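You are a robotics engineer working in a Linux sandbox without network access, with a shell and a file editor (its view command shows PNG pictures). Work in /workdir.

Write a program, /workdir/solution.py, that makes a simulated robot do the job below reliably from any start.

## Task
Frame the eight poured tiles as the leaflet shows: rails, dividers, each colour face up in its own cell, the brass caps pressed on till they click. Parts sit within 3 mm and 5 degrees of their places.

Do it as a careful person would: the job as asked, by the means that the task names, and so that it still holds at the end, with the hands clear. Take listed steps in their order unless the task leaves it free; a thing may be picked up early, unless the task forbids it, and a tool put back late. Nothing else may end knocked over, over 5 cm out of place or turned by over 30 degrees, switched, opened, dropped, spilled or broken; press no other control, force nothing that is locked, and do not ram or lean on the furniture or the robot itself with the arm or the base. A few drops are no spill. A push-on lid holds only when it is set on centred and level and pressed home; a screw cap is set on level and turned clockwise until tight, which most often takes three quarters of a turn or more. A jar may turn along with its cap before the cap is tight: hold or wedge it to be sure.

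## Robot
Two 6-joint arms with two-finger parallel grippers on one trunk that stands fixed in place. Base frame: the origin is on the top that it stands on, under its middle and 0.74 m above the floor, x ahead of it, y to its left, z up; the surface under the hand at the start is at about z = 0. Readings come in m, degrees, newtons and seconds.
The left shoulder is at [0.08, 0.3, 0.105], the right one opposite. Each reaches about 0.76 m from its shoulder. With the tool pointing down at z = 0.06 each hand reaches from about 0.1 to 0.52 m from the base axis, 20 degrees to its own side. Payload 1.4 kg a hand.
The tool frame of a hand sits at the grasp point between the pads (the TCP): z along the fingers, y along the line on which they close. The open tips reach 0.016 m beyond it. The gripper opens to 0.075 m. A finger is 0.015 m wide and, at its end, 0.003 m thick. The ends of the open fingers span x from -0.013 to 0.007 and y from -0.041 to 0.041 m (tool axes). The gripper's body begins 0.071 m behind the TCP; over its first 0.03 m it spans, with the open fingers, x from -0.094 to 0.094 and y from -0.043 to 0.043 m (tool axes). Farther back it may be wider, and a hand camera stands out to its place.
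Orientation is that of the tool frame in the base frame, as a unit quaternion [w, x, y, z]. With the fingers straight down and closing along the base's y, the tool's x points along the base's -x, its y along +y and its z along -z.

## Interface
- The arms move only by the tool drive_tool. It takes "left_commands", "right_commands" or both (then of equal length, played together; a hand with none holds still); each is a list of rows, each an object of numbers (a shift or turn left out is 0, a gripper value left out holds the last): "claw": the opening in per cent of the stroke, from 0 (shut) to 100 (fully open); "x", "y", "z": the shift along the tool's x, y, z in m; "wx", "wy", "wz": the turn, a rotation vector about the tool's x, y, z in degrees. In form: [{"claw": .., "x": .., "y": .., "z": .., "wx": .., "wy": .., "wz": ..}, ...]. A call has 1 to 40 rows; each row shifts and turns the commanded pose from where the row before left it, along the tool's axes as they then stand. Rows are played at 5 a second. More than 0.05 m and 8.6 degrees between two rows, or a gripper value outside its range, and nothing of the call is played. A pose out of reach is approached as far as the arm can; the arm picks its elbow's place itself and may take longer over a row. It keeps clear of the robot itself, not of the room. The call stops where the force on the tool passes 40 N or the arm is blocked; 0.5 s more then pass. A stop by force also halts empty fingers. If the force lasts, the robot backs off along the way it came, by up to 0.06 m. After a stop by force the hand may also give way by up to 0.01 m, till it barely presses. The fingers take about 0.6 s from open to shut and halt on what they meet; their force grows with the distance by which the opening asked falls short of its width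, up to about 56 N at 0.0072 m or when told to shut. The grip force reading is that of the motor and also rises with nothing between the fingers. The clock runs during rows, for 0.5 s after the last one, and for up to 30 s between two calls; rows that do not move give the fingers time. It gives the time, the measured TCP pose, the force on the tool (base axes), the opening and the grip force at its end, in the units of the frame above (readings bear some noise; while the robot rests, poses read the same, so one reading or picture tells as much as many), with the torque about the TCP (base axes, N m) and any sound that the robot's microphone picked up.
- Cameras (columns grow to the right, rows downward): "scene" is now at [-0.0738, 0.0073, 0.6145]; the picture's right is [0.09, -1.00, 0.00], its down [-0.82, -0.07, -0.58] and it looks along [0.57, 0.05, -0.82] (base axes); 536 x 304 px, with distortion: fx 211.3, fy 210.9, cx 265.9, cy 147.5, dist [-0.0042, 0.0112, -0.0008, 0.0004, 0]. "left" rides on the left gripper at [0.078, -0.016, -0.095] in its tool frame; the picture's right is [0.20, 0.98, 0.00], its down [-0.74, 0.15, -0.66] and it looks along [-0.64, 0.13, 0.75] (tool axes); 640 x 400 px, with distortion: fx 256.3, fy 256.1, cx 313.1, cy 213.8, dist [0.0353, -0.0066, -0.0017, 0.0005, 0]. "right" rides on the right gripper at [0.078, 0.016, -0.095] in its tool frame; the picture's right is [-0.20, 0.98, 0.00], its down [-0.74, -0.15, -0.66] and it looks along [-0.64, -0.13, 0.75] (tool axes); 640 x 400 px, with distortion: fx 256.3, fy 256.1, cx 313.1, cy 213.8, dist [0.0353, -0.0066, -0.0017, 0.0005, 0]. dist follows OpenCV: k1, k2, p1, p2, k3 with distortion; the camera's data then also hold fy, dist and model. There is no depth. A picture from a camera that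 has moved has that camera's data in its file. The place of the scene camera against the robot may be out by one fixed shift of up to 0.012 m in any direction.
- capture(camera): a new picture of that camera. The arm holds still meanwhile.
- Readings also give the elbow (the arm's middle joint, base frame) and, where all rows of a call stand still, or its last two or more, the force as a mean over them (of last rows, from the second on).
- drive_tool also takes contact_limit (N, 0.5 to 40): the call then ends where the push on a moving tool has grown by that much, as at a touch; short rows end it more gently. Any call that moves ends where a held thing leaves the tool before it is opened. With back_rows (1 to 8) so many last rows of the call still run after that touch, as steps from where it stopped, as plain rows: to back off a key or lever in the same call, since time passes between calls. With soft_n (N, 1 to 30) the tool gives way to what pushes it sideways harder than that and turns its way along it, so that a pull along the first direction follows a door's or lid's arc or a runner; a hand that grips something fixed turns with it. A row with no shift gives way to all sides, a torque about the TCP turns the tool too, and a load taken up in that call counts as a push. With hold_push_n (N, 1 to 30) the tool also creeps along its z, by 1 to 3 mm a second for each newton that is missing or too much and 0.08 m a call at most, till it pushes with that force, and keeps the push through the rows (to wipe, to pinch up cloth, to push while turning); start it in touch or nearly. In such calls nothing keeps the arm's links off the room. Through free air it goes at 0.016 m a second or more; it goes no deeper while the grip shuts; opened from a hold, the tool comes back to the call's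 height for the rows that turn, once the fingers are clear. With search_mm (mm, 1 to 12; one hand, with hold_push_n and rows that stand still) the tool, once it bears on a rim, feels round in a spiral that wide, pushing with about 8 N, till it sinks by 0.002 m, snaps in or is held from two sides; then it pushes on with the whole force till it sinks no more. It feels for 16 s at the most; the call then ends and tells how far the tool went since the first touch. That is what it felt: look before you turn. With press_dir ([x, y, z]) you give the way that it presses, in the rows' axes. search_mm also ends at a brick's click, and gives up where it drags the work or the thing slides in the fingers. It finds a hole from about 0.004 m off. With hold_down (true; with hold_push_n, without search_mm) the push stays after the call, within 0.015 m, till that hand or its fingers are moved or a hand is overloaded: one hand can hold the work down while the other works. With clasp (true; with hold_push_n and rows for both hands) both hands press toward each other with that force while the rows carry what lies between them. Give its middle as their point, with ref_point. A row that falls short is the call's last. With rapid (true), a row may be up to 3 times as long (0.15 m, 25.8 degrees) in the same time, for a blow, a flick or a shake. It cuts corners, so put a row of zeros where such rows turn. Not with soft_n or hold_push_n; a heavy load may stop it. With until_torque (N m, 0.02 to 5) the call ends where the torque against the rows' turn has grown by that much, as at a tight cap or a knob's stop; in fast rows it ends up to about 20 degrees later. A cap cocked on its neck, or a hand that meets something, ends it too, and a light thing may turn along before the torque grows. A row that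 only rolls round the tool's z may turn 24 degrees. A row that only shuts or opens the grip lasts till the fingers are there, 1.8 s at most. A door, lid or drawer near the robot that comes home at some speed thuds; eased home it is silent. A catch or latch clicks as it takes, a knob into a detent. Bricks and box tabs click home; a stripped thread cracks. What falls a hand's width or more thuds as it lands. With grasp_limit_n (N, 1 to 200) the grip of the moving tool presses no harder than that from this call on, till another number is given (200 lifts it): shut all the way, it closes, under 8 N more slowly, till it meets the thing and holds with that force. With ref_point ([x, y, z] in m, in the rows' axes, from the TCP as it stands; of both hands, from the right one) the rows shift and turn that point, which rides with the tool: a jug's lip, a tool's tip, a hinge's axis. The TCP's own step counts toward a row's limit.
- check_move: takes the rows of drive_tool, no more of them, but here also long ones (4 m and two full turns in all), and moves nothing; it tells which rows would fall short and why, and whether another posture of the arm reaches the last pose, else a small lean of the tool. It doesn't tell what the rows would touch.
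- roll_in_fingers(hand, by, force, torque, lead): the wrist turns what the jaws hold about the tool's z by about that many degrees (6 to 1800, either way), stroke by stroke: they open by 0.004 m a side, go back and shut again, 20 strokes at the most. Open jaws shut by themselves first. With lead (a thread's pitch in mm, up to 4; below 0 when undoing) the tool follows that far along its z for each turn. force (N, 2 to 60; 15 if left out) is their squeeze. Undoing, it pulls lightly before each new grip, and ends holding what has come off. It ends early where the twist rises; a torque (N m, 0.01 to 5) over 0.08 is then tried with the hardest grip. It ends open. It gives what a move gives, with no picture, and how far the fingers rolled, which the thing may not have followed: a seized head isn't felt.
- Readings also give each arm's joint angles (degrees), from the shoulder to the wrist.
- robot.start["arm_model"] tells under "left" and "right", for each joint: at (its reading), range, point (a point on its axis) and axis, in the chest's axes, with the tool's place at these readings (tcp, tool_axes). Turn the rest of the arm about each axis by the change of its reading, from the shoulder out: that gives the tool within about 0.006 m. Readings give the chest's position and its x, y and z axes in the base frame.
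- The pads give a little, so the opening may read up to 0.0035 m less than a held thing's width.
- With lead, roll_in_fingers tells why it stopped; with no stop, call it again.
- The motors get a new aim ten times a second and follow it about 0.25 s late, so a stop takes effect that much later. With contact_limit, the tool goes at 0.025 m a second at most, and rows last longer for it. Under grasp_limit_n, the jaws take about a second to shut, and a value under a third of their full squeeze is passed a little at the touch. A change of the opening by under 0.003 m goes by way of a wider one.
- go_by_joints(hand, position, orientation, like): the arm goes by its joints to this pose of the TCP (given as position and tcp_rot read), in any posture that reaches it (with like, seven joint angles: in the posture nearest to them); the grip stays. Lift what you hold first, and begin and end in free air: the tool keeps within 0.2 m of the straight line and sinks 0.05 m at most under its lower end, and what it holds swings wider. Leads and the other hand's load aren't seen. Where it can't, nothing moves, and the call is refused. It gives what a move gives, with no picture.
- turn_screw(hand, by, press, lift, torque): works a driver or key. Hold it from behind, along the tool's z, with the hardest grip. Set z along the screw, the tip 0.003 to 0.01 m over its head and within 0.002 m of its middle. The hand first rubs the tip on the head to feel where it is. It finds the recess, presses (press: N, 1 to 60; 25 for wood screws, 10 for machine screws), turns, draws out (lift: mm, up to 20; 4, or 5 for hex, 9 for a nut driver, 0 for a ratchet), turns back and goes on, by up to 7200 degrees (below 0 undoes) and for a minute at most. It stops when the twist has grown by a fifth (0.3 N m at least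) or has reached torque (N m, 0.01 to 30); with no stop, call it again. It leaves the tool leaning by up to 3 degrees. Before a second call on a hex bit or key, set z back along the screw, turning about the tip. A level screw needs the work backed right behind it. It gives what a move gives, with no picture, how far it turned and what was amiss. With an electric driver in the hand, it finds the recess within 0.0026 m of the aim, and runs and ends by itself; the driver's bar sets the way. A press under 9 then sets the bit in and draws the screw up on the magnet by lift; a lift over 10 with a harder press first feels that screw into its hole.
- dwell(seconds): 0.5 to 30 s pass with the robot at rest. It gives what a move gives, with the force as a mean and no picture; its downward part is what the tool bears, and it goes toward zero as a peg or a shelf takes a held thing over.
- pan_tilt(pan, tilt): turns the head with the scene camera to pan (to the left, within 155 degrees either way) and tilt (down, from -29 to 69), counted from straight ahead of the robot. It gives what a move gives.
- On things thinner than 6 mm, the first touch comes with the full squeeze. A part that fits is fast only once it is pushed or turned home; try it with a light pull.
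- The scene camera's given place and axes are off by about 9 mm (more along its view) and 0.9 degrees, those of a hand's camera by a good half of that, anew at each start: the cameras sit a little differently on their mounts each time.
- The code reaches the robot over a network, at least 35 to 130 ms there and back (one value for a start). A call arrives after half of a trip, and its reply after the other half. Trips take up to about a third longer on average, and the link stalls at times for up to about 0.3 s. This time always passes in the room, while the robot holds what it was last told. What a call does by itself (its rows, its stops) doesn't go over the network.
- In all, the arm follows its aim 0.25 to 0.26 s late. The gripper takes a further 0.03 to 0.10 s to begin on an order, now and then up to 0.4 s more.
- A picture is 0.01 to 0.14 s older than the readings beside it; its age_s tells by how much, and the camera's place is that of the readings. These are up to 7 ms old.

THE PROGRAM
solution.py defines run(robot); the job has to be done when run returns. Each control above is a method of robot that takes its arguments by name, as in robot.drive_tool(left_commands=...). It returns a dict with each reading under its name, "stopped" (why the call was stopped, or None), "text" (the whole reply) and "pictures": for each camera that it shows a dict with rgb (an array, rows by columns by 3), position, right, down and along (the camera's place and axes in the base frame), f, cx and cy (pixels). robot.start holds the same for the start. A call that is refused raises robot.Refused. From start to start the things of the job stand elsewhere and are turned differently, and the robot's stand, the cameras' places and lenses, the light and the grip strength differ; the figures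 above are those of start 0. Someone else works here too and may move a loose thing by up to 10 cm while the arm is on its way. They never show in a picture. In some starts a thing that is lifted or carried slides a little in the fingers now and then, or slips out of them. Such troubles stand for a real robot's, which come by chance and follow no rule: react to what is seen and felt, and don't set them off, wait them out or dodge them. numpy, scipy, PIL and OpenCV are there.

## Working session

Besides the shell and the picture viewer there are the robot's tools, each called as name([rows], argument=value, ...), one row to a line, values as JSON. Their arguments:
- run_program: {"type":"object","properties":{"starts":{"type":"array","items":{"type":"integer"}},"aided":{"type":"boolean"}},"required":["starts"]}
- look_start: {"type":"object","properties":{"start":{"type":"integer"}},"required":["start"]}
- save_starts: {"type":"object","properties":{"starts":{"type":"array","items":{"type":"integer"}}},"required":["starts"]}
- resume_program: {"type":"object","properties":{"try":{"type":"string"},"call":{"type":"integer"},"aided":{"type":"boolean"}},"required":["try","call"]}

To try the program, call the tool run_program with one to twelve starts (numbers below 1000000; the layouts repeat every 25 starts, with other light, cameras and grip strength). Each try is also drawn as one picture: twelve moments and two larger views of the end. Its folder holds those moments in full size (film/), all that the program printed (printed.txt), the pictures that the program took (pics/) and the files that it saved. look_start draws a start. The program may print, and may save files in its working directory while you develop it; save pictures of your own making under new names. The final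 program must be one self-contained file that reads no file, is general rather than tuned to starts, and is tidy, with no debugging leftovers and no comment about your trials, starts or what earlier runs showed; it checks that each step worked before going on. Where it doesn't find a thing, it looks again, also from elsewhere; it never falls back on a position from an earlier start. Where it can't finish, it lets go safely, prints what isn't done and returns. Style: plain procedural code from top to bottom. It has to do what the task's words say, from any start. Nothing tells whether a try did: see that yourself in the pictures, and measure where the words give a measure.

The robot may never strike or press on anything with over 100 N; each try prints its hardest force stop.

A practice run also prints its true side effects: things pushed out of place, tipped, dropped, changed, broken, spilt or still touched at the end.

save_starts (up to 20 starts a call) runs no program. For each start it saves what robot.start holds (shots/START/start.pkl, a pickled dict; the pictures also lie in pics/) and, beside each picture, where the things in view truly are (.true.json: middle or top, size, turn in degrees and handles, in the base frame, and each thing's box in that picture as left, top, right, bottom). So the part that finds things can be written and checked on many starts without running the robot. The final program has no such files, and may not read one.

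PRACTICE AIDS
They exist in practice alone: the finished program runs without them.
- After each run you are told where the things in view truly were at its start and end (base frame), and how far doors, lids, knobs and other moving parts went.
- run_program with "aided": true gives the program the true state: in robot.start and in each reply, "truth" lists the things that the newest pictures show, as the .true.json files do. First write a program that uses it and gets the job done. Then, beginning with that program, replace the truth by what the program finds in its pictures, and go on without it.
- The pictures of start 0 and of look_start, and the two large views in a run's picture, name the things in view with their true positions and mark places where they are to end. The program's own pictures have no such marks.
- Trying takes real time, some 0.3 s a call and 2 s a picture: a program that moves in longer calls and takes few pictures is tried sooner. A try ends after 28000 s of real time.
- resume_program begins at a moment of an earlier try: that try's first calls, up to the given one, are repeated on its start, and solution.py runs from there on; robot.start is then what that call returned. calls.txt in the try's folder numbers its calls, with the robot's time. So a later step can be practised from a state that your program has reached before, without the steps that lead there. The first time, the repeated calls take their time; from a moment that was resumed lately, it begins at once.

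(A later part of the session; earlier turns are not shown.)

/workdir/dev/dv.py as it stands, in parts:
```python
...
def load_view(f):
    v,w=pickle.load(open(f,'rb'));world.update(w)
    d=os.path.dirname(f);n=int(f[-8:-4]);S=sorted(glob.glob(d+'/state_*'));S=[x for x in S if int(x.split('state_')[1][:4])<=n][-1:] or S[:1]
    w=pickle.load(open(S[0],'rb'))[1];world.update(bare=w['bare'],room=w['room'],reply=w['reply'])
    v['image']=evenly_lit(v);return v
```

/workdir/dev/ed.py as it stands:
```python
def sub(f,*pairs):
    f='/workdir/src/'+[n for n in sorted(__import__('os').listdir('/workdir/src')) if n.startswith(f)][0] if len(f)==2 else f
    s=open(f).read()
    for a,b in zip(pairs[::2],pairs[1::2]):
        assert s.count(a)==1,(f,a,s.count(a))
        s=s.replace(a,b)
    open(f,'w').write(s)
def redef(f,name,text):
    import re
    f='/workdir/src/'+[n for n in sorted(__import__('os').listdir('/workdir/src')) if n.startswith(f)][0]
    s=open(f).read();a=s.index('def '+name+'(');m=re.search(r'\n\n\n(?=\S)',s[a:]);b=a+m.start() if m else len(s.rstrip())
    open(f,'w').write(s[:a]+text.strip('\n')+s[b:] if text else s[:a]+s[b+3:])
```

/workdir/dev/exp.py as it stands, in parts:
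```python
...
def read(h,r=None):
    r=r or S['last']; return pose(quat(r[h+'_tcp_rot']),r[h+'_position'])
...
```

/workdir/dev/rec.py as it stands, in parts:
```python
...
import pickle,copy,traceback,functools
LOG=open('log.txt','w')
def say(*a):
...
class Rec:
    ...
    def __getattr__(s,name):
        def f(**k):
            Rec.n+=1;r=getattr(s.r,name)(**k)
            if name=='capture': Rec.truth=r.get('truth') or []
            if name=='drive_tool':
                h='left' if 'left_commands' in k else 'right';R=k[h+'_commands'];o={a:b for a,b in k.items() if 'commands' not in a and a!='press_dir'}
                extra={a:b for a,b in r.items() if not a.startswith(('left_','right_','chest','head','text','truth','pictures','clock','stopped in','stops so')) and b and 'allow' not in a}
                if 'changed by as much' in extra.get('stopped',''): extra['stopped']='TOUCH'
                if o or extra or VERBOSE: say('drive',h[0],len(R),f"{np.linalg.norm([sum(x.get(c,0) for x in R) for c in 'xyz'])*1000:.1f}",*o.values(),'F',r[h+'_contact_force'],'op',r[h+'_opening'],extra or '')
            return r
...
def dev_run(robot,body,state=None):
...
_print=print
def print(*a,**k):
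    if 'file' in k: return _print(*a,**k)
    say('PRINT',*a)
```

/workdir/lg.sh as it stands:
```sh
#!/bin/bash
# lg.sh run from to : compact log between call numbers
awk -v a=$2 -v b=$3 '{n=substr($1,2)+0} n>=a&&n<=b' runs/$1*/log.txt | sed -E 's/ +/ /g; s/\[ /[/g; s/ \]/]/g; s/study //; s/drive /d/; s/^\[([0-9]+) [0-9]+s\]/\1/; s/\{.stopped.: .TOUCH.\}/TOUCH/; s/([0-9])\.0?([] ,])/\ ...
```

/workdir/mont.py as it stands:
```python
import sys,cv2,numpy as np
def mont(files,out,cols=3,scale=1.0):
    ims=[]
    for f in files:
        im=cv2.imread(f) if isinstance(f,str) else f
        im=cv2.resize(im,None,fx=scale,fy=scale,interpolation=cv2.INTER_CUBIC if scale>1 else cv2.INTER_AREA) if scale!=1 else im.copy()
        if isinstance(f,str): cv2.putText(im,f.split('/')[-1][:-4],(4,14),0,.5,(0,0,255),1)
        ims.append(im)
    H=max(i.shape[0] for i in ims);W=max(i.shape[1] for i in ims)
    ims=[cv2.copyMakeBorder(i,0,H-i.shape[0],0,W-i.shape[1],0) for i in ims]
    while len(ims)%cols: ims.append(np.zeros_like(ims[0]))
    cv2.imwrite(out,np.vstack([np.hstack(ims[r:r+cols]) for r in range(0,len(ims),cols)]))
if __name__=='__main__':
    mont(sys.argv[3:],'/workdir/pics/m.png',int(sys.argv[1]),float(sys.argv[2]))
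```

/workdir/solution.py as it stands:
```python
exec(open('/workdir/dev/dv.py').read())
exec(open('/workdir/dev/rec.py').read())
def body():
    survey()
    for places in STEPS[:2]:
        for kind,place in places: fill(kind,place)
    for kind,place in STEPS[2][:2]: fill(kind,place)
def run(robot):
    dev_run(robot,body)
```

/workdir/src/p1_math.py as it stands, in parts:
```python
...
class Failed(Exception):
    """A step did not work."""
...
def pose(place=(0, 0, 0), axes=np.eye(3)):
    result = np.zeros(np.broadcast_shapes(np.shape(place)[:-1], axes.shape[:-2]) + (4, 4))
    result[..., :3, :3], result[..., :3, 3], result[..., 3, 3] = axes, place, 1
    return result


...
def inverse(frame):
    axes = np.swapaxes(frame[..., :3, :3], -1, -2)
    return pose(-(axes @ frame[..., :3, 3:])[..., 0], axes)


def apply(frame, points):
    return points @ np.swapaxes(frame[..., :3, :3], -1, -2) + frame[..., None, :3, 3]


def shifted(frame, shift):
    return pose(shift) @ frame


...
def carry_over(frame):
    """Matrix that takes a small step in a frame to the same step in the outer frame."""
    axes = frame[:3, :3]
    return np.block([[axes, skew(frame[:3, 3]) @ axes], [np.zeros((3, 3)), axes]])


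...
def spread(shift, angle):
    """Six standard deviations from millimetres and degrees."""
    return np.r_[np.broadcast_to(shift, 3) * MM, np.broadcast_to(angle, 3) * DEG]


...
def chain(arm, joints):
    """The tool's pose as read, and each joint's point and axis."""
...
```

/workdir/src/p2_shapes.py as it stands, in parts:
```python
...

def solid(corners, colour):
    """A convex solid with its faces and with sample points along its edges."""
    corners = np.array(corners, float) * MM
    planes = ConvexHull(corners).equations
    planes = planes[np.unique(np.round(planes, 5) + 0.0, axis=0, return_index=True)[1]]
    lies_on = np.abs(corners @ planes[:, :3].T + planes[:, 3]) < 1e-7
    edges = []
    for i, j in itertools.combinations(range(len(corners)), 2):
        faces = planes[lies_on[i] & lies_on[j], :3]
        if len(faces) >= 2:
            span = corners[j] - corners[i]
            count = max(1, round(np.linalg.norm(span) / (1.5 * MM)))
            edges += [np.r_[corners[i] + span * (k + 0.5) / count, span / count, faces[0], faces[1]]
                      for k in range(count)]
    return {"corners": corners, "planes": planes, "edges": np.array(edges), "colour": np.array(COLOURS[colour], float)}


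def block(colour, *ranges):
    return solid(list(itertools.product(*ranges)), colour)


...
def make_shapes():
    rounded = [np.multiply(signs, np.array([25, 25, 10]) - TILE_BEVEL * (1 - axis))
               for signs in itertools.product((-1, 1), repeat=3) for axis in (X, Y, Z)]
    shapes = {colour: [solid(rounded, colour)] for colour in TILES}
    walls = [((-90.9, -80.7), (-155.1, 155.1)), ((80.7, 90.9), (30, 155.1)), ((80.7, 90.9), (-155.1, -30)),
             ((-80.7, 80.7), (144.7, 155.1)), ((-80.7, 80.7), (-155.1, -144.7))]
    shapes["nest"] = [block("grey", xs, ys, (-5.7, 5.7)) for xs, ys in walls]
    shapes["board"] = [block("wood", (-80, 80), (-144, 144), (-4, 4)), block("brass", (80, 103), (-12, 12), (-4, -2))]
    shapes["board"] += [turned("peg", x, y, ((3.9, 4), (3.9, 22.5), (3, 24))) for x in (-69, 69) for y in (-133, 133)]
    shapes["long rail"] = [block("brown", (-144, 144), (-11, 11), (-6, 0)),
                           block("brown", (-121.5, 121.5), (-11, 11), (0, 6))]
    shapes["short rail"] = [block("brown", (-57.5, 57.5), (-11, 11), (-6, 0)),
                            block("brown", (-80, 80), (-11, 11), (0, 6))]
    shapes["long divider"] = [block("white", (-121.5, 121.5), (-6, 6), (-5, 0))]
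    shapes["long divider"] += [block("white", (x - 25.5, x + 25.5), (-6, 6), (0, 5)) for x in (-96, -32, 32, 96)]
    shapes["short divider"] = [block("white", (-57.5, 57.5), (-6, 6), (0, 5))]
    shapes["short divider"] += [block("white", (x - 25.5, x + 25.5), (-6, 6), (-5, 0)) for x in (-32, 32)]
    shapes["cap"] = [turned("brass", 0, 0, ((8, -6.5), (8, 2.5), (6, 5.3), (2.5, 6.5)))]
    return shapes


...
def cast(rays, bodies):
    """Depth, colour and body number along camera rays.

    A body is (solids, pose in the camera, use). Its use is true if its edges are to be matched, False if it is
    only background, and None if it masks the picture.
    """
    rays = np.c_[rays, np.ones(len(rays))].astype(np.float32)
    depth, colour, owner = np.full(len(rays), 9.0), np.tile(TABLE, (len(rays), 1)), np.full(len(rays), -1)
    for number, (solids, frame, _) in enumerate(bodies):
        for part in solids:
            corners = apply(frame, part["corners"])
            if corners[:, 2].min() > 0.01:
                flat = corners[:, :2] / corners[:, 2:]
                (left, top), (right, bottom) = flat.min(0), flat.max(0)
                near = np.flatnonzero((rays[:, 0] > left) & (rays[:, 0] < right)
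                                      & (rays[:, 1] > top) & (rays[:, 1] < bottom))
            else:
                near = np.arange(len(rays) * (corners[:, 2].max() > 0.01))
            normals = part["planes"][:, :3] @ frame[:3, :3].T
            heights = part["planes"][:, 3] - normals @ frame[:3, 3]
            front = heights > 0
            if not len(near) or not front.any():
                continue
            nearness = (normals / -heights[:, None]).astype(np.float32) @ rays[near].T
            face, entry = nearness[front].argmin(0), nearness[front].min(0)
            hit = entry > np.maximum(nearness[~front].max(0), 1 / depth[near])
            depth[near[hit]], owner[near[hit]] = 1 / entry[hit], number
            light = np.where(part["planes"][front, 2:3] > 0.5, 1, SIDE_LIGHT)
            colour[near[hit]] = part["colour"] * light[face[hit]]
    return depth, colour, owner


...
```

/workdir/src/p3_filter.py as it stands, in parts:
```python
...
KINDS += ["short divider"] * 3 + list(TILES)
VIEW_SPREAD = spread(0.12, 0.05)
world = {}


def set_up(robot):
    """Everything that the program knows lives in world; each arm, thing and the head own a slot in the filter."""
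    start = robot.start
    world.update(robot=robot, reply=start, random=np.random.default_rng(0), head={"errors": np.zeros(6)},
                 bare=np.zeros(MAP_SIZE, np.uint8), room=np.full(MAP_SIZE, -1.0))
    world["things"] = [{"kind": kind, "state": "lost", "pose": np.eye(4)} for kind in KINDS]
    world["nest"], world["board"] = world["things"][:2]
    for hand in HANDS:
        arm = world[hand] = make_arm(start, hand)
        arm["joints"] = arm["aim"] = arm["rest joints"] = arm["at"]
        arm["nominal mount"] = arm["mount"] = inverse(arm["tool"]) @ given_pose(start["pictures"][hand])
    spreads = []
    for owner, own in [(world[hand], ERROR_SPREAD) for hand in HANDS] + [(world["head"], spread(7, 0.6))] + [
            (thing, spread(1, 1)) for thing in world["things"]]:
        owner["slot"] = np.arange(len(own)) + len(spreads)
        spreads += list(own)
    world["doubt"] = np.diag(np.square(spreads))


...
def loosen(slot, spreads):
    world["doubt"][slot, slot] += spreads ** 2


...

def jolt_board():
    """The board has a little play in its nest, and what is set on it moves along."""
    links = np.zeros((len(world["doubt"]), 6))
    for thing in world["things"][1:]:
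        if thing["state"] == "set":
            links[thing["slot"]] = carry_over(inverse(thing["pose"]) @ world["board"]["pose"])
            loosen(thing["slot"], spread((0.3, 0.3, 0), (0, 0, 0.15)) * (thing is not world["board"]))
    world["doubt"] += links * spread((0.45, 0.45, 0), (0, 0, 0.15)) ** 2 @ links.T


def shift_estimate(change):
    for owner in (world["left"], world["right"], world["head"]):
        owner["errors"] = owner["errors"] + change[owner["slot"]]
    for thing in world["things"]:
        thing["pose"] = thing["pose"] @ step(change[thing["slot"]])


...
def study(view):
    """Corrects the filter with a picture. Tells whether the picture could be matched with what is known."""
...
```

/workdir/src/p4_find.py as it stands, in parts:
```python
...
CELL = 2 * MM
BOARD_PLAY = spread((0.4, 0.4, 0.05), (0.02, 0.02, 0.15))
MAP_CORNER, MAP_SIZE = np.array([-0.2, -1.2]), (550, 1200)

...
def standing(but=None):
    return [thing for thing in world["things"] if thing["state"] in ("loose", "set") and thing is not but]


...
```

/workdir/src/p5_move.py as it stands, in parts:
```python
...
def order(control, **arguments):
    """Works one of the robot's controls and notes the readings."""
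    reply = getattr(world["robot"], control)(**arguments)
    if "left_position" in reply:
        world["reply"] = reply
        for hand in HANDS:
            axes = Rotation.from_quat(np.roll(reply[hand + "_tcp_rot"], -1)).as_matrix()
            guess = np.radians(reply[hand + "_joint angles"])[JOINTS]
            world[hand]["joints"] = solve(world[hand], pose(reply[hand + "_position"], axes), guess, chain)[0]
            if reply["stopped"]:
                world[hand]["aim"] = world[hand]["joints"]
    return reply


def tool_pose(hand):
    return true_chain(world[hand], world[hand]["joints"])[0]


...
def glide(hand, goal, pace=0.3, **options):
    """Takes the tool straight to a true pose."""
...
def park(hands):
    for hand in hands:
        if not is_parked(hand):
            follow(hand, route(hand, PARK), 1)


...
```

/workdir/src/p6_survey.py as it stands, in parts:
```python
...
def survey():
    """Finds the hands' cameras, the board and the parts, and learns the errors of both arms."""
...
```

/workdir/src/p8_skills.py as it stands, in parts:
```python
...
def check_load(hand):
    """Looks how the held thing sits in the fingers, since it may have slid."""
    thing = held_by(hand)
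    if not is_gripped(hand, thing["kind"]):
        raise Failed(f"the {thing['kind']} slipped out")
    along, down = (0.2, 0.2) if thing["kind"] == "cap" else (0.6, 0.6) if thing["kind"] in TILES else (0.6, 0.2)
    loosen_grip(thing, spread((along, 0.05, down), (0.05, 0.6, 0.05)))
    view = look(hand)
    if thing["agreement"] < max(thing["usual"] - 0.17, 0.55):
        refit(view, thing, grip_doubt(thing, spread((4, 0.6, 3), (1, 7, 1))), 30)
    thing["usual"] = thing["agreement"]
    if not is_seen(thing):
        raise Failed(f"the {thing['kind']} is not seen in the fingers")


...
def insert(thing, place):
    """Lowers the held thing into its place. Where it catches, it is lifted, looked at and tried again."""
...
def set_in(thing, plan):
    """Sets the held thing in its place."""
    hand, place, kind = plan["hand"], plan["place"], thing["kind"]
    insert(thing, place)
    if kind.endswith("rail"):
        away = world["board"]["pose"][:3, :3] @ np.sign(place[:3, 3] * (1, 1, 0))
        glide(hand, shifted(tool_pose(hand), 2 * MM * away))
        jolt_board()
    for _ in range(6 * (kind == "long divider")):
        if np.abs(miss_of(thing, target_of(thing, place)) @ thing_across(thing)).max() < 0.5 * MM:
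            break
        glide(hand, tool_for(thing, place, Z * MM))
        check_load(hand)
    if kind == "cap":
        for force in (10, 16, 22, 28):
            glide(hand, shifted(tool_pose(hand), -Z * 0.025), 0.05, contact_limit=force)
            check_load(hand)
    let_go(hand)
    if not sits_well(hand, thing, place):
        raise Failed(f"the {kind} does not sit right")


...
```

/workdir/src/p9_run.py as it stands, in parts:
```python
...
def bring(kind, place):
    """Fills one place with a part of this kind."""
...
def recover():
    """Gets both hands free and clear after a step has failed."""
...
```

View /workdir/pics/m.png

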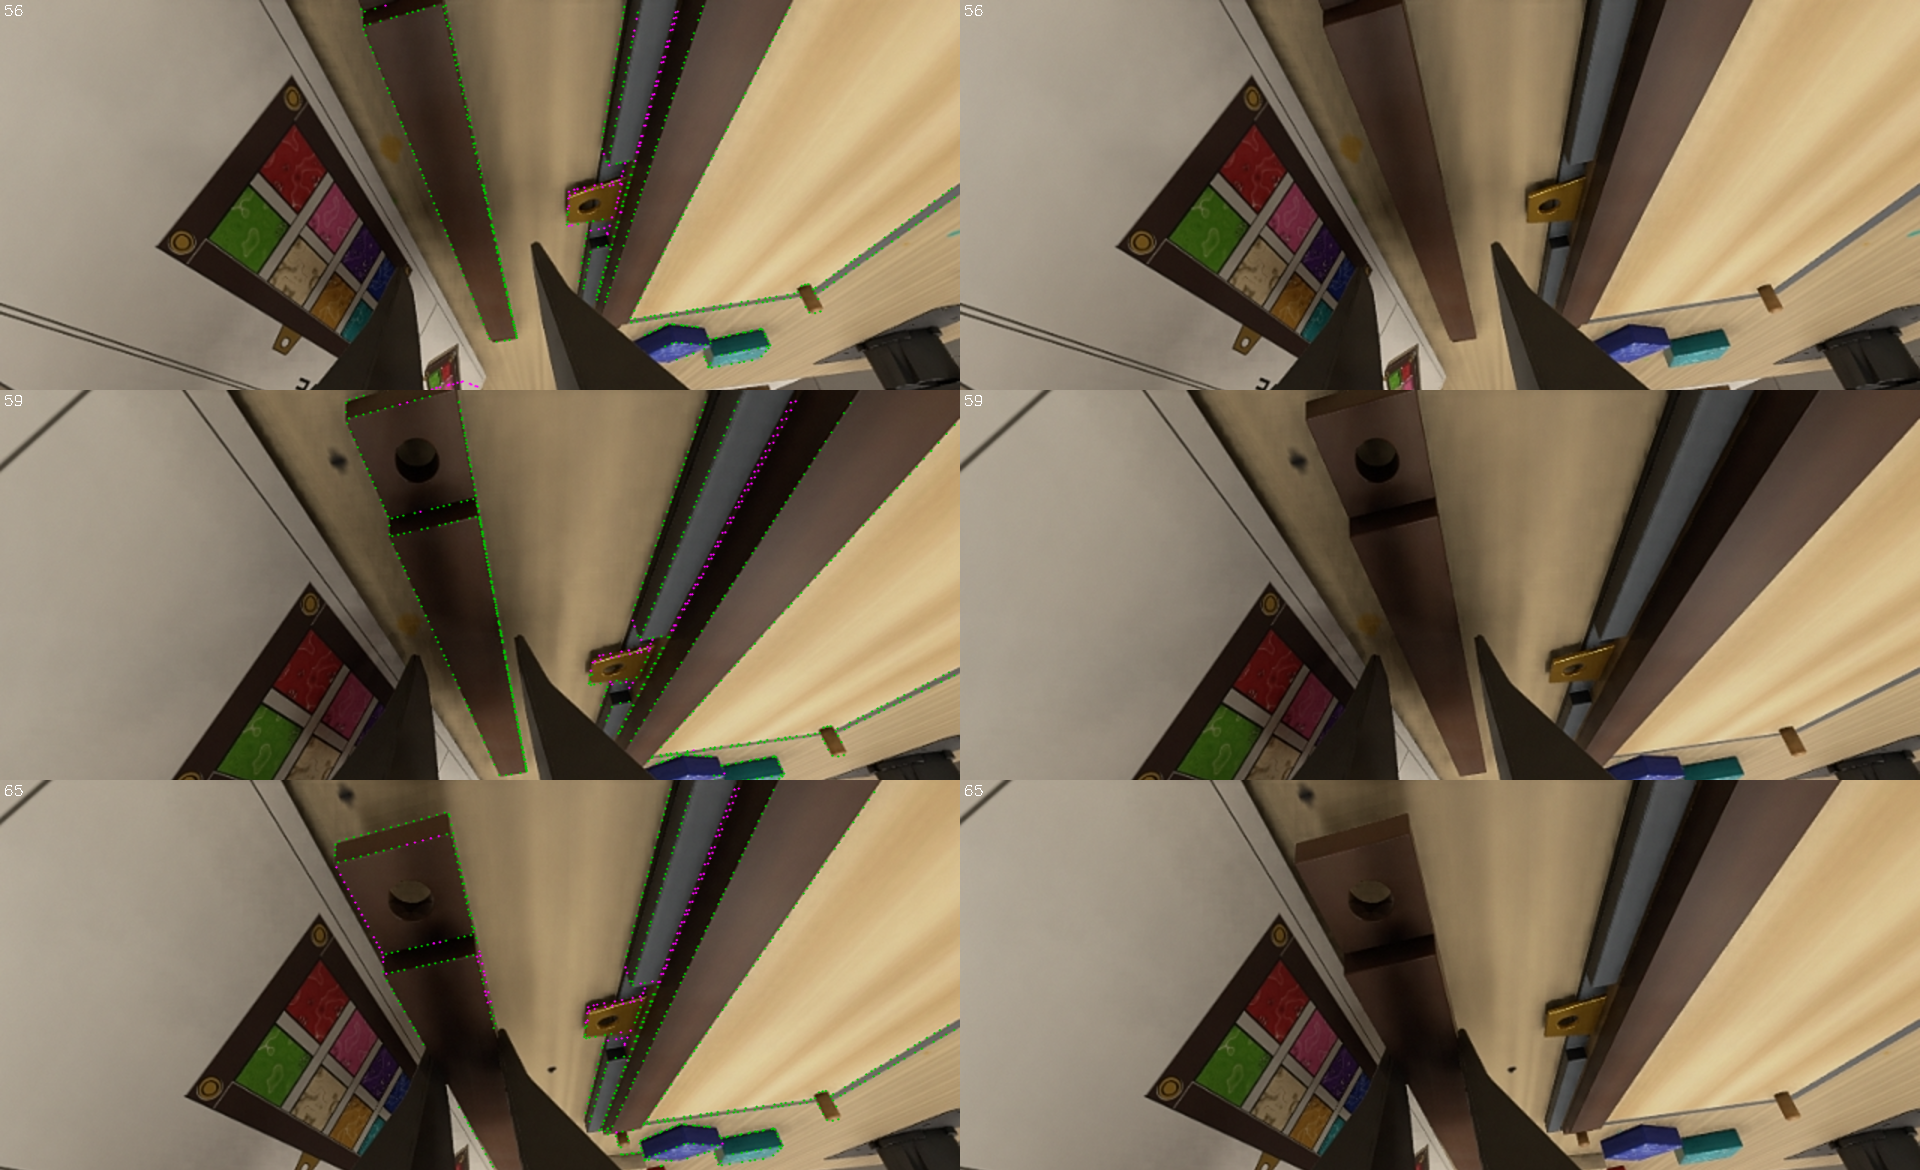

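```bash
cd /workdir; export OPENBLAS_NUM_THREADS=1; cat > t2.py <<'E'
exec(open('dev/dv.py').read())
for n in sys.argv[2:]:
    v=load_view(glob.glob(f'runs/{sys.argv[1]}*/view_{int(n):04d}.pkl')[0]);nest,b=world['nest'],world['board']
    tie(b,pose(Z*(BOARD_TOP-HALF['board'][2]-HALF['nest'][2])),nest,BOARD_PLAY)
    for t in world['things'][2:]:
        if t['state']=='set': tie(t,t['place'],b,spread((.7,.7,.2),(.2,.1,.2)))
    for h in HANDS: loosen(world[h]['slot'][-6:],REST_SPREAD)
    study(v);g=gap(np.eye(4),inverse(nest['pose'])@b['pose'])/spread(1,1)
    print(n,np.round(g[[0,1,5]],2),b['samples'],round(b['agreement'],2),nest['samples'],round(nest['agreement'],2),[np.round(gap(np.eye(4),inverse(b['pose']@t['place'])@t['pose'])/spread(1,1),1)[[0,1,5]] for t in world['things'][2:] if t['state']=='set'])
E
python3 t2.py 016_start101 46 52 56 59 65 67 69 72 74
python3 - <<'E'
exec(open('/workdir/dev/ed.py').read())
sub('p2','''def solid(corners, colour):
    """A convex solid with its faces and with sample points along its edges."""''','''def solid(corners, colour, side_light=SIDE_LIGHT):
    """A convex solid with its faces, their colours, and sample points along its edges."""''',
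'''    return {"corners": corners, "planes": planes, "edges": np.array(edges), "colour": np.array(COLOURS[colour], float)}''',
'''    colours = np.where(planes[:, 2:3] > 0.5, 1.0, side_light) * COLOURS[colour]
    return {"corners": corners, "planes": planes, "edges": np.array(edges), "colours": colours}''',
'''def block(colour, *ranges):
    return solid(list(itertools.product(*ranges)), colour)''','''def block(colour, xs, ys, zs, side_light=SIDE_LIGHT):
    return solid(list(itertools.product(xs, ys, zs)), colour, side_light)''',
'''    shapes["board"] = [block("wood", (-80, 80), (-144, 144), (-4, 4)), block("brass", (80, 103), (-12, 12), (-4, -2))]''',
'''    shapes["nest"] += [block("black", (-80.7, 80.7), (-144.7, 144.7), (-5.7, -0.7)),
                       block("grey", (80.7, 90.9), (-30, 30), (-5.7, -0.7))]
    shapes["board"] = [block("wood", (-80, 80), (-144, 144), (-4, 4), 0.45 * SIDE_LIGHT),
                       block("brass", (80, 103), (-12, 12), (-4, -2))]''',
'''            light = np.where(part["planes"][front, 2:3] > 0.5, 1, SIDE_LIGHT)
            colour[near[hit]] = part["colour"] * light[face[hit]]''','''            colour[near[hit]] = part["colours"][front][face[hit]]''')
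E
grep -n "solids is SHAPES" src/*.py; python3 t2.py 016_start101 46 52 56 59 65 67 69 72 74
```

```text
46 [ 0.12 -0.16  0.06] 116 0.97 131 0.98 []
52 [ 0.16 -0.23 -0.01] 47 0.87 49 1.0 [array([-0.1, -0.4,  0. ])]
56 [ 0.76 -0.09  0.05] 137 0.56 108 0.95 [array([ 0. ,  0.1, -0. ])]
59 [ 0.56 -0.07  0.05] 132 0.53 120 0.96 [array([ 0. ,  0.1, -0. ])]
65 [ 0.8  -0.06  0.05] 143 0.58 124 0.94 [array([ 0. ,  0.2, -0. ])]
67 [ 0.43 -0.1   0.01] 104 0.83 90 0.94 [array([-0.4,  0. ,  0. ])]
69 [ 0.24 -0.32  0.01] 111 1.0 102 1.0 [array([ 0. , -0.2,  0. ])]
72 [ 0.33 -0.61  0.01] 118 0.98 121 0.98 [array([ 0. , -0.2, -0. ])]
74 [ 0.21 -0.36  0.02] 115 1.0 148 0.96 [array([ 0. , -0.2, -0. ])]
src/p4_find.py:17:        for part in solids[solids is SHAPES["board"]:]:
46 [ 0.1  -0.22  0.06] 116 0.97 132 0.98 []
52 [ 0.16 -0.23 -0.01] 47 0.87 49 1.0 [array([-0.1, -0.4,  0. ])]
56 [ 0.26 -0.05  0.02] 94 0.73 156 0.93 [array([0. , 0. , 0.1])]
59 [ 0.11 -0.09  0.02] 83 0.77 172 0.95 [array([ 0. , -0. ,  0.1])]
65 [ 0.26 -0.03 -0.  ] 94 0.79 177 0.94 [array([ 0.1, -0.1,  0.1])]
67 [ 0.29 -0.2   0.04] 77 1.0 89 1.0 [array([-0.6, -0.3,  0. ])]
69 [ 0.14 -0.32  0.03] 110 1.0 101 1.0 [array([-0. , -0.4,  0. ])]
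72 [ 0.2  -0.83  0.  ] 117 1.0 82 1.0 [array([ 0. , -0.4,  0. ])]
74 [ 0.12 -0.44  0.03] 115 1.0 149 0.95 [array([-0.2, -0.4,  0. ])]
```

```bash
cd /workdir; export OPENBLAS_NUM_THREADS=1; ./lg.sh 016_start100 150 290 150 | grep -v "^[0-9]* dl [0-9]* [0-9.]* 6 F.*op 0.01[0-9]* $" | head -120
```

```text
152 r 0.97 cam 0.5 
154 dr 3 12.3 6 F [-0.2, -0.4, 0.7] op 0.027 
155 pinch [0.3 -0.4 16.9] op [0.0747, 0.0146]
157 r 0.97 cam 0.6 held 8:1.00 slid [-0.4 -0.2 0] 
159 r 0.99 cam 0.2 held 8:1.00 slid [-0.2 -0.1 -0.1] off [-0.6 0.5 23 0.1 -0.4 0] 
161 r 0.99 cam 1 held 8:0.75 slid [-0 -0 -0] off [-2.1 -0.8 13.1 -0.2 0.1 0.2] 
161 r 0.99 cam 0.1 held 9:0.89 slid [0 0 0.1] off [-0.5 -0.2 12.8 7.9 -9.3 -1.2] 
161 REFIT cap 0.75 0.89 [-1.1 -0.8 1.4 1.5 -12.4 0.6]
161 PRINT Trying again: the right arm can't reach that far
164 r 0.98 cam 0.7 held 10:1.00 slid [-0 0 0.1] 
165 dr 7 29.3 6 F [0.3, -1, -0.8] op 0.0146 TOUCH
167 === BRING cap [69 133]
167 plan cap [397 80] l c0.9 p15 
171 l 0.98 cam 0.4 
171 plan cap [393 80] l c0.6 p15 
174 l 0.97 cam 0.2 
177 l 0.96 cam 1 
179 dl 3 12.2 6 F [0.6, 0.5, 0.5] op 0.0278 
180 pinch [0.7 0.2 14.5] op [0.0147, 0.0265]
182 l 0.98 cam 0.8 held 10:1.00 slid [-0.1 -0.1 -0] 
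184 l 0.85 cam 1.4 held 10:0.90 slid [0.1 0 0] off [-1.6 -1.1 22.6 -0.1 -0.4 -0.2] 
186 l 0.86 cam 0.2 held 7:1.00 slid [-0 -0 0] off [-1.5 2.7 12.2 -0.1 0 -0] 
187 dl 5 12.6 6 F [-0.7, -0.8, 0.1] op 0.0147 TOUCH
188 dl 4 8.9 6 F [-1.4, -0.7, -0.4] op 0.0147 TOUCH
189 l 0.86 cam 0.5 held 8:1.00 slid [0 -0 -0] off [-2 3.6 7.5 -0.1 0.3 0.1] 
191 l 0.86 cam 0.8 held 6:0.83 slid [-0 -0 0] off [1.7 2 10 -0.3 -0.2 -0.1] 
192 dl 5 11.4 6 F [-3.9, 1.1, -1.2] op 0.0147 TOUCH
193 dl 4 9.9 6 F [-1.9, 0.1, -0.1] op 0.0147 TOUCH
194 l 0.87 cam 0.6 held 8:0.88 slid [0 -0 0] off [0.6 2.8 7.7 -0.3 -0.2 -0.1] 
196 l 0.81 cam 0.6 held 7:0.86 slid [0 -0 0] off [2.1 2.2 9.5 -0.1 0.2 -0.1] 
197 dl 5 10.9 6 F [-1.8, 0.5, -0.2] op 0.0147 TOUCH
198 dl 4 9.6 6 F [-3.4, 0.6, 0.6] op 0.0147 TOUCH
199 l 0.83 cam 0.2 held 7:0.86 slid [0 -0 0] off [1.7 2.6 8 -0.1 0.2 -0] ['long rail:34:0.47']
201 l 0.89 cam 0.7 held 7:0.86 slid [0 -0 0] off [-0.8 2 9.7 -0 -0.2 -0.1] 
202 dl 5 11.5 6 F [-2.4, 1.8, 0] op 0.0147 TOUCH
203 dl 4 9.1 6 F [-1.9, -0.8, 0.3] op 0.0147 TOUCH
204 l 0.91 cam 0.9 held 7:0.86 slid [0 -0 0] off [-1.5 2.4 7.7 -0 -0.2 -0.1] 
206 l 0.83 cam 0.3 held 7:0.86 slid [0 -0 0] off [-0 1.8 10.2 -0 -0.2 -0.1] 
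207 dl 5 11.4 6 F [-4.3, 1, -0.4] op 0.0147 TOUCH
208 dl 4 9.7 6 F [-2.3, 1.4, 0.3] op 0.0147 TOUCH
209 l 0.89 cam 0.2 held 7:0.86 slid [0 -0 0] off [-1.4 2.5 8.3 0 -0.2 -0.2] 
211 l 0.87 cam 0.2 held 7:0.86 slid [0 -0 0] off [-0 1.9 10.8 0 -0.1 0.1] 
212 dl 5 11.8 6 F [2.3, -0.4, -0.1] op 0.0147 TOUCH
213 dl 4 10 6 F [-2.7, 0.8, 0.1] op 0.0147 TOUCH
214 dl 4 9 6 F [-2.8, -0.3, 0.5] op 0.0147 TOUCH
215 l 0.85 cam 0.5 held 7:0.86 slid [0 -0 0] off [-1.2 3.3 8.2 -0.2 0.2 0.3] 
217 l 0.88 cam 0.9 held 6:0.83 slid [0 -0 0] off [1.3 1.9 10.2 -0.2 0.1 -0] 
218 dl 5 11.7 6 F [-0.1, 0, 0] op 0.0147 TOUCH
219 dl 4 9.2 6 F [-2.2, 0.7, -0.4] op 0.0147 TOUCH
220 l 0.85 cam 0.4 held 6:0.83 slid [0 -0 0] off [0.7 2.5 8.6 -0.1 0.2 0] ['board:25:0.44']
222 l 0.88 cam 1 held 7:0.86 slid [0 -0 0] off [-1.4 2.2 9 0 -0.2 -0.1] 
223 dl 5 11 6 F [1.5, -0.5, 1] op 0.0147 TOUCH
224 dl 4 8.8 6 F [-1.8, 0.7, -0.2] op 0.0147 TOUCH
225 l 0.88 cam 0.5 held 7:0.86 slid [0 -0 -0] off [-1.7 2.6 8.2 -0.1 -0.2 -0] 
227 l 0.85 cam 0.5 held 6:0.83 slid [0 -0 0.1] off [0.1 1.8 9.6 -0 -0.3 -0.1] 
228 dl 5 11.5 6 F [1.7, -1.2, 0.5] op 0.0147 TOUCH
230 l 0.86 cam 1.4 held 10:1.00 slid [0 -0 0] off [0.1 0.3 1.5 -0.3 -0.1 -0.2] 
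231 dl 11 24.1 10 F [2.3, -1.4, 3.1] op 0.0146 {'stopped': 'TOUCH', 'heard': 'snap'}
232 l 0.85 cam 0.5 held 10:1.00 slid [0 -0 0.1] off [0.2 0.1 0.5 -0.6 -0.5 -0.2] 
233 dl 12 25.3 16 F [-2.5, 0.1, 0.8] op 0.0146 TOUCH
234 l 0.82 cam 0.2 held 10:1.00 slid [0 -0 0.1] off [0.1 -0 0.5 -1.2 -1 -0.3] 
235 dl 12 25 22 F [-3.3, 0.2, 3.3] op 0.0148 TOUCH
236 l 0.85 cam 0.4 held 10:1.00 slid [-0 -0.1 0] off [0.2 -0 0.3 -1.6 -1.1 -0.4] 
237 dl 12 25.1 28 F [-2.7, -0.4, 11.9] op 0.0148 TOUCH
238 l 0.84 cam 1.2 held 8:1.00 slid [-0 -0.1 -0.1] off [0.2 -0.2 0 -2.7 -1.9 -0.7] 
242 l 0.81 cam 1.4 
242 SITS True 19 0.84 0.77 [0 -0.4 0 0 0 -0] 
242 === BRING cap [69 -133]
242 plan cap [524 -251] r c0.6 p15 
246 r 0.97 cam 0.6 
249 r 0.98 cam 1.4 
251 dr 3 12.6 6 F [0.1, -0.3, 1.2] op 0.0267 
252 pinch [0.7 0.3 14.3] op [0.075, 0.0148]
254 r 0.98 cam 0.3 held 9:1.00 slid [0 0 -0] 
256 r 0.97 cam 0.6 held 9:1.00 slid [0 0 0] off [-1.7 0.9 22.5 -0.1 -0.4 0] 
258 r 0.97 cam 1.1 held 8:0.88 slid [0 0 0] off [-1 0.8 12 -0.4 0.2 -0.1] 
259 dr 5 12.9 6 F [-1, -0.3, 0.3] op 0.0148 TOUCH
260 dr 4 8.2 6 F [0.1, 0.1, -0.6] op 0.0148 TOUCH
261 dr 3 6.6 6 F [1.6, 1.2, 1.9] op 0.0148 
262 r 0.97 cam 0.5 held 9:1.00 slid [-0 0 0.1] off [1 0 1.5 0.3 -0 0.1] 
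263 dr 11 23.5 10 F [-4.3, -1.8, -0.2] op 0.0148 {'stopped': 'TOUCH', 'heard': 'snap'}
264 r 0.97 cam 0.2 held 9:0.89 slid [-0 0 0] off [1.3 -0 0.5 0.2 0.2 0.1] 
265 dr 11 24.7 16 F [-3.2, -1.7, 1.9] op 0.0148 TOUCH
266 r 0.97 cam 0.3 held 9:0.78 slid [-0 0 0] off [1.1 -0 0.5 0.3 0.1 0] 
267 dr 11 24.7 22 F [-5.3, -1.6, 2.4] op 0.0148 TOUCH
268 r 0.97 cam 0.8 held 9:0.78 slid [-0 0 0] off [1.2 0.2 0.5 0.4 -0 -0] 
269 dr 12 25.1 28 F [-2.7, -2.1, 12.5] op 0.0148 TOUCH
270 r 0.97 cam 1.1 held 9:1.00 slid [-0 0 0.1] off [1.4 0.2 0.3 0.9 -0.9 -0.1] 
274 r 0.96 cam 1.1 
274 SITS True 18 0.78 0.71 [0.3 -0.1 0 -0 -0 -0] 
274 real 686.5646131038666
```

```bash
cd /workdir; ls runs/016_start100 | grep -v '^v\|^state' ; sed -n '196,204p' runs/016_start100/calls.txt | cut -c1-600
```

```text
calls.txt
film
film.png
log.txt
pics
printed.txt
solution.py
196 332.9 s capture
197 334.8 s drive_tool
198 336.0 s drive_tool
199 336.1 s capture
200 337.5 s drive_tool
201 337.6 s capture
202 339.7 s drive_tool
203 340.9 s drive_tool
204 341.1 s capture
```

```bash
cd /workdir; export OPENBLAS_NUM_THREADS=1; cat > t3.py <<'E'
exec(open('dev/dv.py').read())
for n in sys.argv[2:]:
    v,w=pickle.load(open(glob.glob(f'runs/{sys.argv[1]}*/view_{int(n):04d}.pkl')[0],'rb'));a=w[v['camera']]
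    g=(a['aim']-.4*a['joints'])/.6
    print(n,np.round(gap(chain(a,g)[0],chain(a,a['joints'])[0])/spread(1,1),1),np.round(chain(a,a['joints'])[0][:3,3]*1000,1),np.round(a['joints']/DEG,1),np.round((a['joints']-g)/DEG,2))
E
python3 t3.py 016_start100 184 186 189 191 194 196 199 201 204 206 209 211 215 217 220 222 225 227 230
```

```text
184 [-0.5  2.9  0.5 -0.1 -0.1 -0.2] [429.7 154.4  72.4] [ 20.1  23.2  87.6  62.9  72.  -84.8] [-0.42 -0.43  0.5  -0.02 -0.13 -0.64]
186 [-1.7  4.   1.1 -0.1  0.  -0. ] [430.  158.4  61.7] [ 19.5  23.7  89.2  61.3  71.8 -85.3] [-0.52 -0.66  0.69  0.12 -0.17 -0.55]
189 [-0.9  2.4 -0.3 -0.1  0.  -0.1] [429.6 158.7  56.9] [ 19.4  24.   89.9  60.6  71.7 -85.2] [-0.33 -0.3   0.5  -0.05 -0.11 -0.4 ]
191 [ 0.9  2.4 -0.2 -0.3 -0.3 -0.3] [432.6 156.5  59.7] [ 19.5  24.2  89.   60.8  71.7 -85.5] [-0.49 -0.29  0.5  -0.37 -0.3  -0.79]
194 [-0.7  3.  -0.5 -0.1  0.   0. ] [431.7 158.   57. ] [ 19.4  24.   89.8  60.2  71.7 -85.6] [-0.45 -0.33  0.6  -0.16 -0.19 -0.45]
196 [ 2.1  2.7 -0.6 -0.2  0.  -0.1] [433.2 156.7  59. ] [ 19.5  24.8  88.3  61.4  71.7 -85.5] [-0.57  0.27 -0.24  0.15 -0.25 -0.72]
199 [-0.8  2.2  0.2 -0.1 -0.1 -0. ] [432.9 157.2  57.3] [ 19.5  24.7  88.8  61.   71.7 -85.5] [-0.29 -0.41  0.55 -0.15 -0.09 -0.35]
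201 [-1.4  2.3 -1.2 -0.  -0.2 -0.2] [430.1 155.7  59.5] [ 19.9  23.8  89.6  60.6  71.9 -85.2] [-0.24 -0.61  1.18 -0.67 -0.   -0.45]
204 [-1.1  2.4 -0.2 -0.1 -0.2  0.1] [429.4 157.   56.9] [ 19.7  23.7  90.3  60.   71.9 -85.3] [-0.29 -0.58  0.89 -0.44 -0.05 -0.21]
206 [-0.5  3.  -0.3 -0.1 -0.3 -0.1] [430.9 156.5  59.5] [ 19.7  23.9  89.5  60.7  71.9 -85.3] [-0.38 -0.61  0.96 -0.56 -0.   -0.48]
209 [-1.3  2.8  0.2 -0.  -0.2  0.1] [429.5 157.2  57.3] [ 19.7  23.7  90.2  60.2  71.9 -85.4] [-0.32 -0.63  0.86 -0.32 -0.01 -0.27]
211 [-0.5  2.8  0.1 -0.1 -0.1  0.1] [431.  156.7  60.1] [ 19.7  24.1  89.1  61.1  71.8 -85.1] [-0.38 -0.42  0.59 -0.21 -0.06 -0.25]
215 [-1.   2.2 -0.1 -0.  -0.1  0. ] [430.1 158.5  57.2] [ 19.3  24.   89.8  60.6  71.5 -85.2] [-0.25 -0.45  0.68 -0.26 -0.02 -0.26]
217 [ 0.7  2.1 -0.9 -0.3  0.1 -0.1] [432.3 156.1  59.4] [ 19.5  24.5  88.6  61.3  71.5 -85.4] [-0.47  0.06  0.13 -0.02 -0.34 -0.55]
220 [-0.9  2.3 -0.  -0.1  0.   0.1] [432.  157.   57.5] [ 19.4  24.5  89.   60.9  71.5 -85.5] [-0.33 -0.36  0.52 -0.12 -0.15 -0.19]
222 [-2.1  2.1 -1.3 -0.1 -0.2 -0.2] [429.4 155.7  58.7] [ 19.8  23.8  89.9  60.5  71.7 -85.3] [-0.2  -0.68  1.29 -0.66 -0.05 -0.44]
225 [-1.2  2.1  0.2 -0.1 -0.1 -0.1] [429.  156.5  57.3] [ 19.7  23.6  90.3  60.1  71.7 -85.3] [-0.27 -0.52  0.7  -0.23 -0.1  -0.34]
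227 [-0.5  2.2 -1.2 -0.1 -0.3 -0.1] [430.5 155.1  59. ] [ 19.8  23.9  89.6  60.5  71.7 -85.3] [-0.3  -0.51  1.04 -0.74 -0.08 -0.43]
230 [-0.   3.4  1.9 -0.3 -0.2 -0.2] [431.2 155.1  50.2] [ 19.7  24.5  90.8  58.9  71.4 -85.5] [-0.56 -0.49  0.29  0.19 -0.28 -0.76]
```

```bash
cd /workdir; export OPENBLAS_NUM_THREADS=1; python3 - <<'E'
exec(open('/workdir/dev/ed.py').read())
sub('p4','''        for part in solids[solids is SHAPES["board"]:]:
            points = apply(frame, part["edges"][:, :3])
            if (points[:, 2] > 0.012).any():''','''        for part in solids:
            points = apply(frame, part["edges"][:, :3])
            if (points[:, 2] > 0.012).any() and np.ptp(part["corners"], axis=0)[:2].min() < 0.15:''')
redef('p3','jolt_board','''def jolt_board():
    """The board may have moved within the little play of its nest, and what is set on it moves along."""
    board, links = world["board"], np.zeros((len(world["doubt"]), 6))
    for thing in world["things"][1:]:
        if thing["state"] == "set":
            links[thing["slot"]] = carry_over(inverse(thing["pose"]) @ board["pose"]) * (1, 1, 0, 0, 0, 1)
            loosen(thing["slot"], spread((0.2, 0.2, 0), (0, 0, 0.1)) * (thing is not board))
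    shift_estimate(0.4 * links @ gap(np.eye(4), inverse(board["pose"]) @ world["nest"]["pose"]))
    kept = np.eye(len(links))
    kept[:, board["slot"]] -= 0.4 * links
    world["doubt"] = kept @ world["doubt"] @ kept.T + 0.64 * links * BOARD_PLAY ** 2 @ links.T
''')
sub('p4','BOARD_PLAY = spread((0.4, 0.4, 0.05), (0.02, 0.02, 0.15))\n','')
sub('p3','VIEW_SPREAD = spread(0.12, 0.05)\n','VIEW_SPREAD = spread(0.12, 0.05)\nBOARD_PLAY = spread((0.45, 0.45, 0.05), (0.02, 0.02, 0.15))\n',
 'world.update(robot=robot, reply=start,','world.update(robot=robot, reply=start, clicks=0,')
sub('p5','''        world["reply"] = reply
''','''        world["reply"] = reply
        world["clicks"] += "snap" in str(reply.get("heard"))
''')
sub('p8','''    if thing["agreement"] < max(thing["usual"] - 0.17, 0.55):''','''    if thing["agreement"] < (0.55 if thing["kind"] == "cap" else max(thing["usual"] - 0.17, 0.55)):''',
'''    hand, place, kind = plan["hand"], plan["place"], thing["kind"]
    insert(thing, place)''','''    hand, place, kind, clicks = plan["hand"], plan["place"], thing["kind"], world["clicks"]
    insert(thing, place)''',
'''    if kind == "cap":
        for force in (10, 16, 22, 28):
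            glide(hand, shifted(tool_pose(hand), -Z * 0.025), 0.05, contact_limit=force)
            check_load(hand)
''','''    for force in (12, 18, 24, 30):
        if kind == "cap" and world["clicks"] == clicks:
            glide(hand, shifted(tool_pose(hand), -Z * 0.02), 0.05, contact_limit=force)
    if kind == "cap" and world["clicks"] == clicks:
        raise Failed("the cap does not click")
''')
redef('p9','fill','''def open_places():
    filled = [thing["place"][:3, 3] for thing in standing()[2:] if thing["state"] == "set"]
    return [(kind, place) for places in STEPS for kind, place in places
            if not any(np.allclose(place[:3, 3], other) for other in filled)]


def work():
    """Fills the places in order. A step that fails is tried again, a few times."""
    failures = 0
    while open_places():
        try:
            if failures:
                recover()
            bring(*open_places()[0])
            failures = 0
        except (Failed, world["robot"].Refused) as trouble:
            failures += 1
            if failures > 8:
                raise
            print(f"Trying again: {trouble}")


def run(robot):
    set_up(robot)
    try:
        survey()
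        work()
    except (Failed, robot.Refused) as trouble:
        print(f"Stopped: {trouble}. Not in place: {', '.join(kind for kind, _ in open_places())}")
    try:
        recover()
        park(HANDS)
    except (Failed, robot.Refused) as trouble:
        print(f"The hands may not be clear: {trouble}")
''')
s=open('dev/rec.py').read()
s=s.replace("""            if name=='capture': Rec.truth""","""            if name!='capture': pickle.dump((Rec.n,name,k,{a:b for a,b in r.items() if a not in('pictures','truth','text')},{h:world[h]['aim'] for h in HANDS if h in world},sys._getframe(3).f_code.co_name,sys._getframe(5).f_code.co_name),RAW);RAW.flush()
            if name=='capture': Rec.truth""").replace("LOG=open('log.txt','w')","LOG=open('log.txt','w');RAW=open('raw.pkl','wb')")
open('dev/rec.py','w').write(s)
open('solution.py','w').write('''exec(open('/workdir/dev/dv.py').read())
exec(open('/workdir/dev/rec.py').read())
def body():
    survey();work();recover();park(HANDS);_print('ALL SET')
def run(robot):
    dev_run(robot,body)
''')
open('build.py','w').write('''import glob
s=''.join(open(f).read() for f in sorted(glob.glob('/workdir/src/p*.py')))
open('/workdir/solution.py','w').write(s);compile(s,'s','exec');print(len(s.splitlines()),'lines, longest',max(map(len,s.splitlines())))
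''')
E
cp solution.py dev/loader.py; python3 t2.py 016_start101 46 52; df -h /workdir | tail -1; du -sh runs
```

```text
46 [ 0.12 -0.23  0.06] 116 0.97 132 0.98 []
52 [ 0.18 -0.25 -0.01] 47 0.87 49 1.0 [array([-0.1, -0.4,  0. ])]
/dev/vda        252G  3.5G   78G   5% /
1.9G	runs
```

```bash
cd /workdir; python3 - <<'E'
exec(open('/workdir/dev/ed.py').read())
redef('p9','open_places','''def open_places():
    filled = [thing for thing in standing()[2:] if thing["state"] == "set"]
    return [(kind, place) for places in STEPS for kind, place in places if not any(
        thing["kind"] == kind and np.allclose(thing["place"][:3, 3], place[:3, 3]) for thing in filled)]
''')
E
```

```text
(no output)
```

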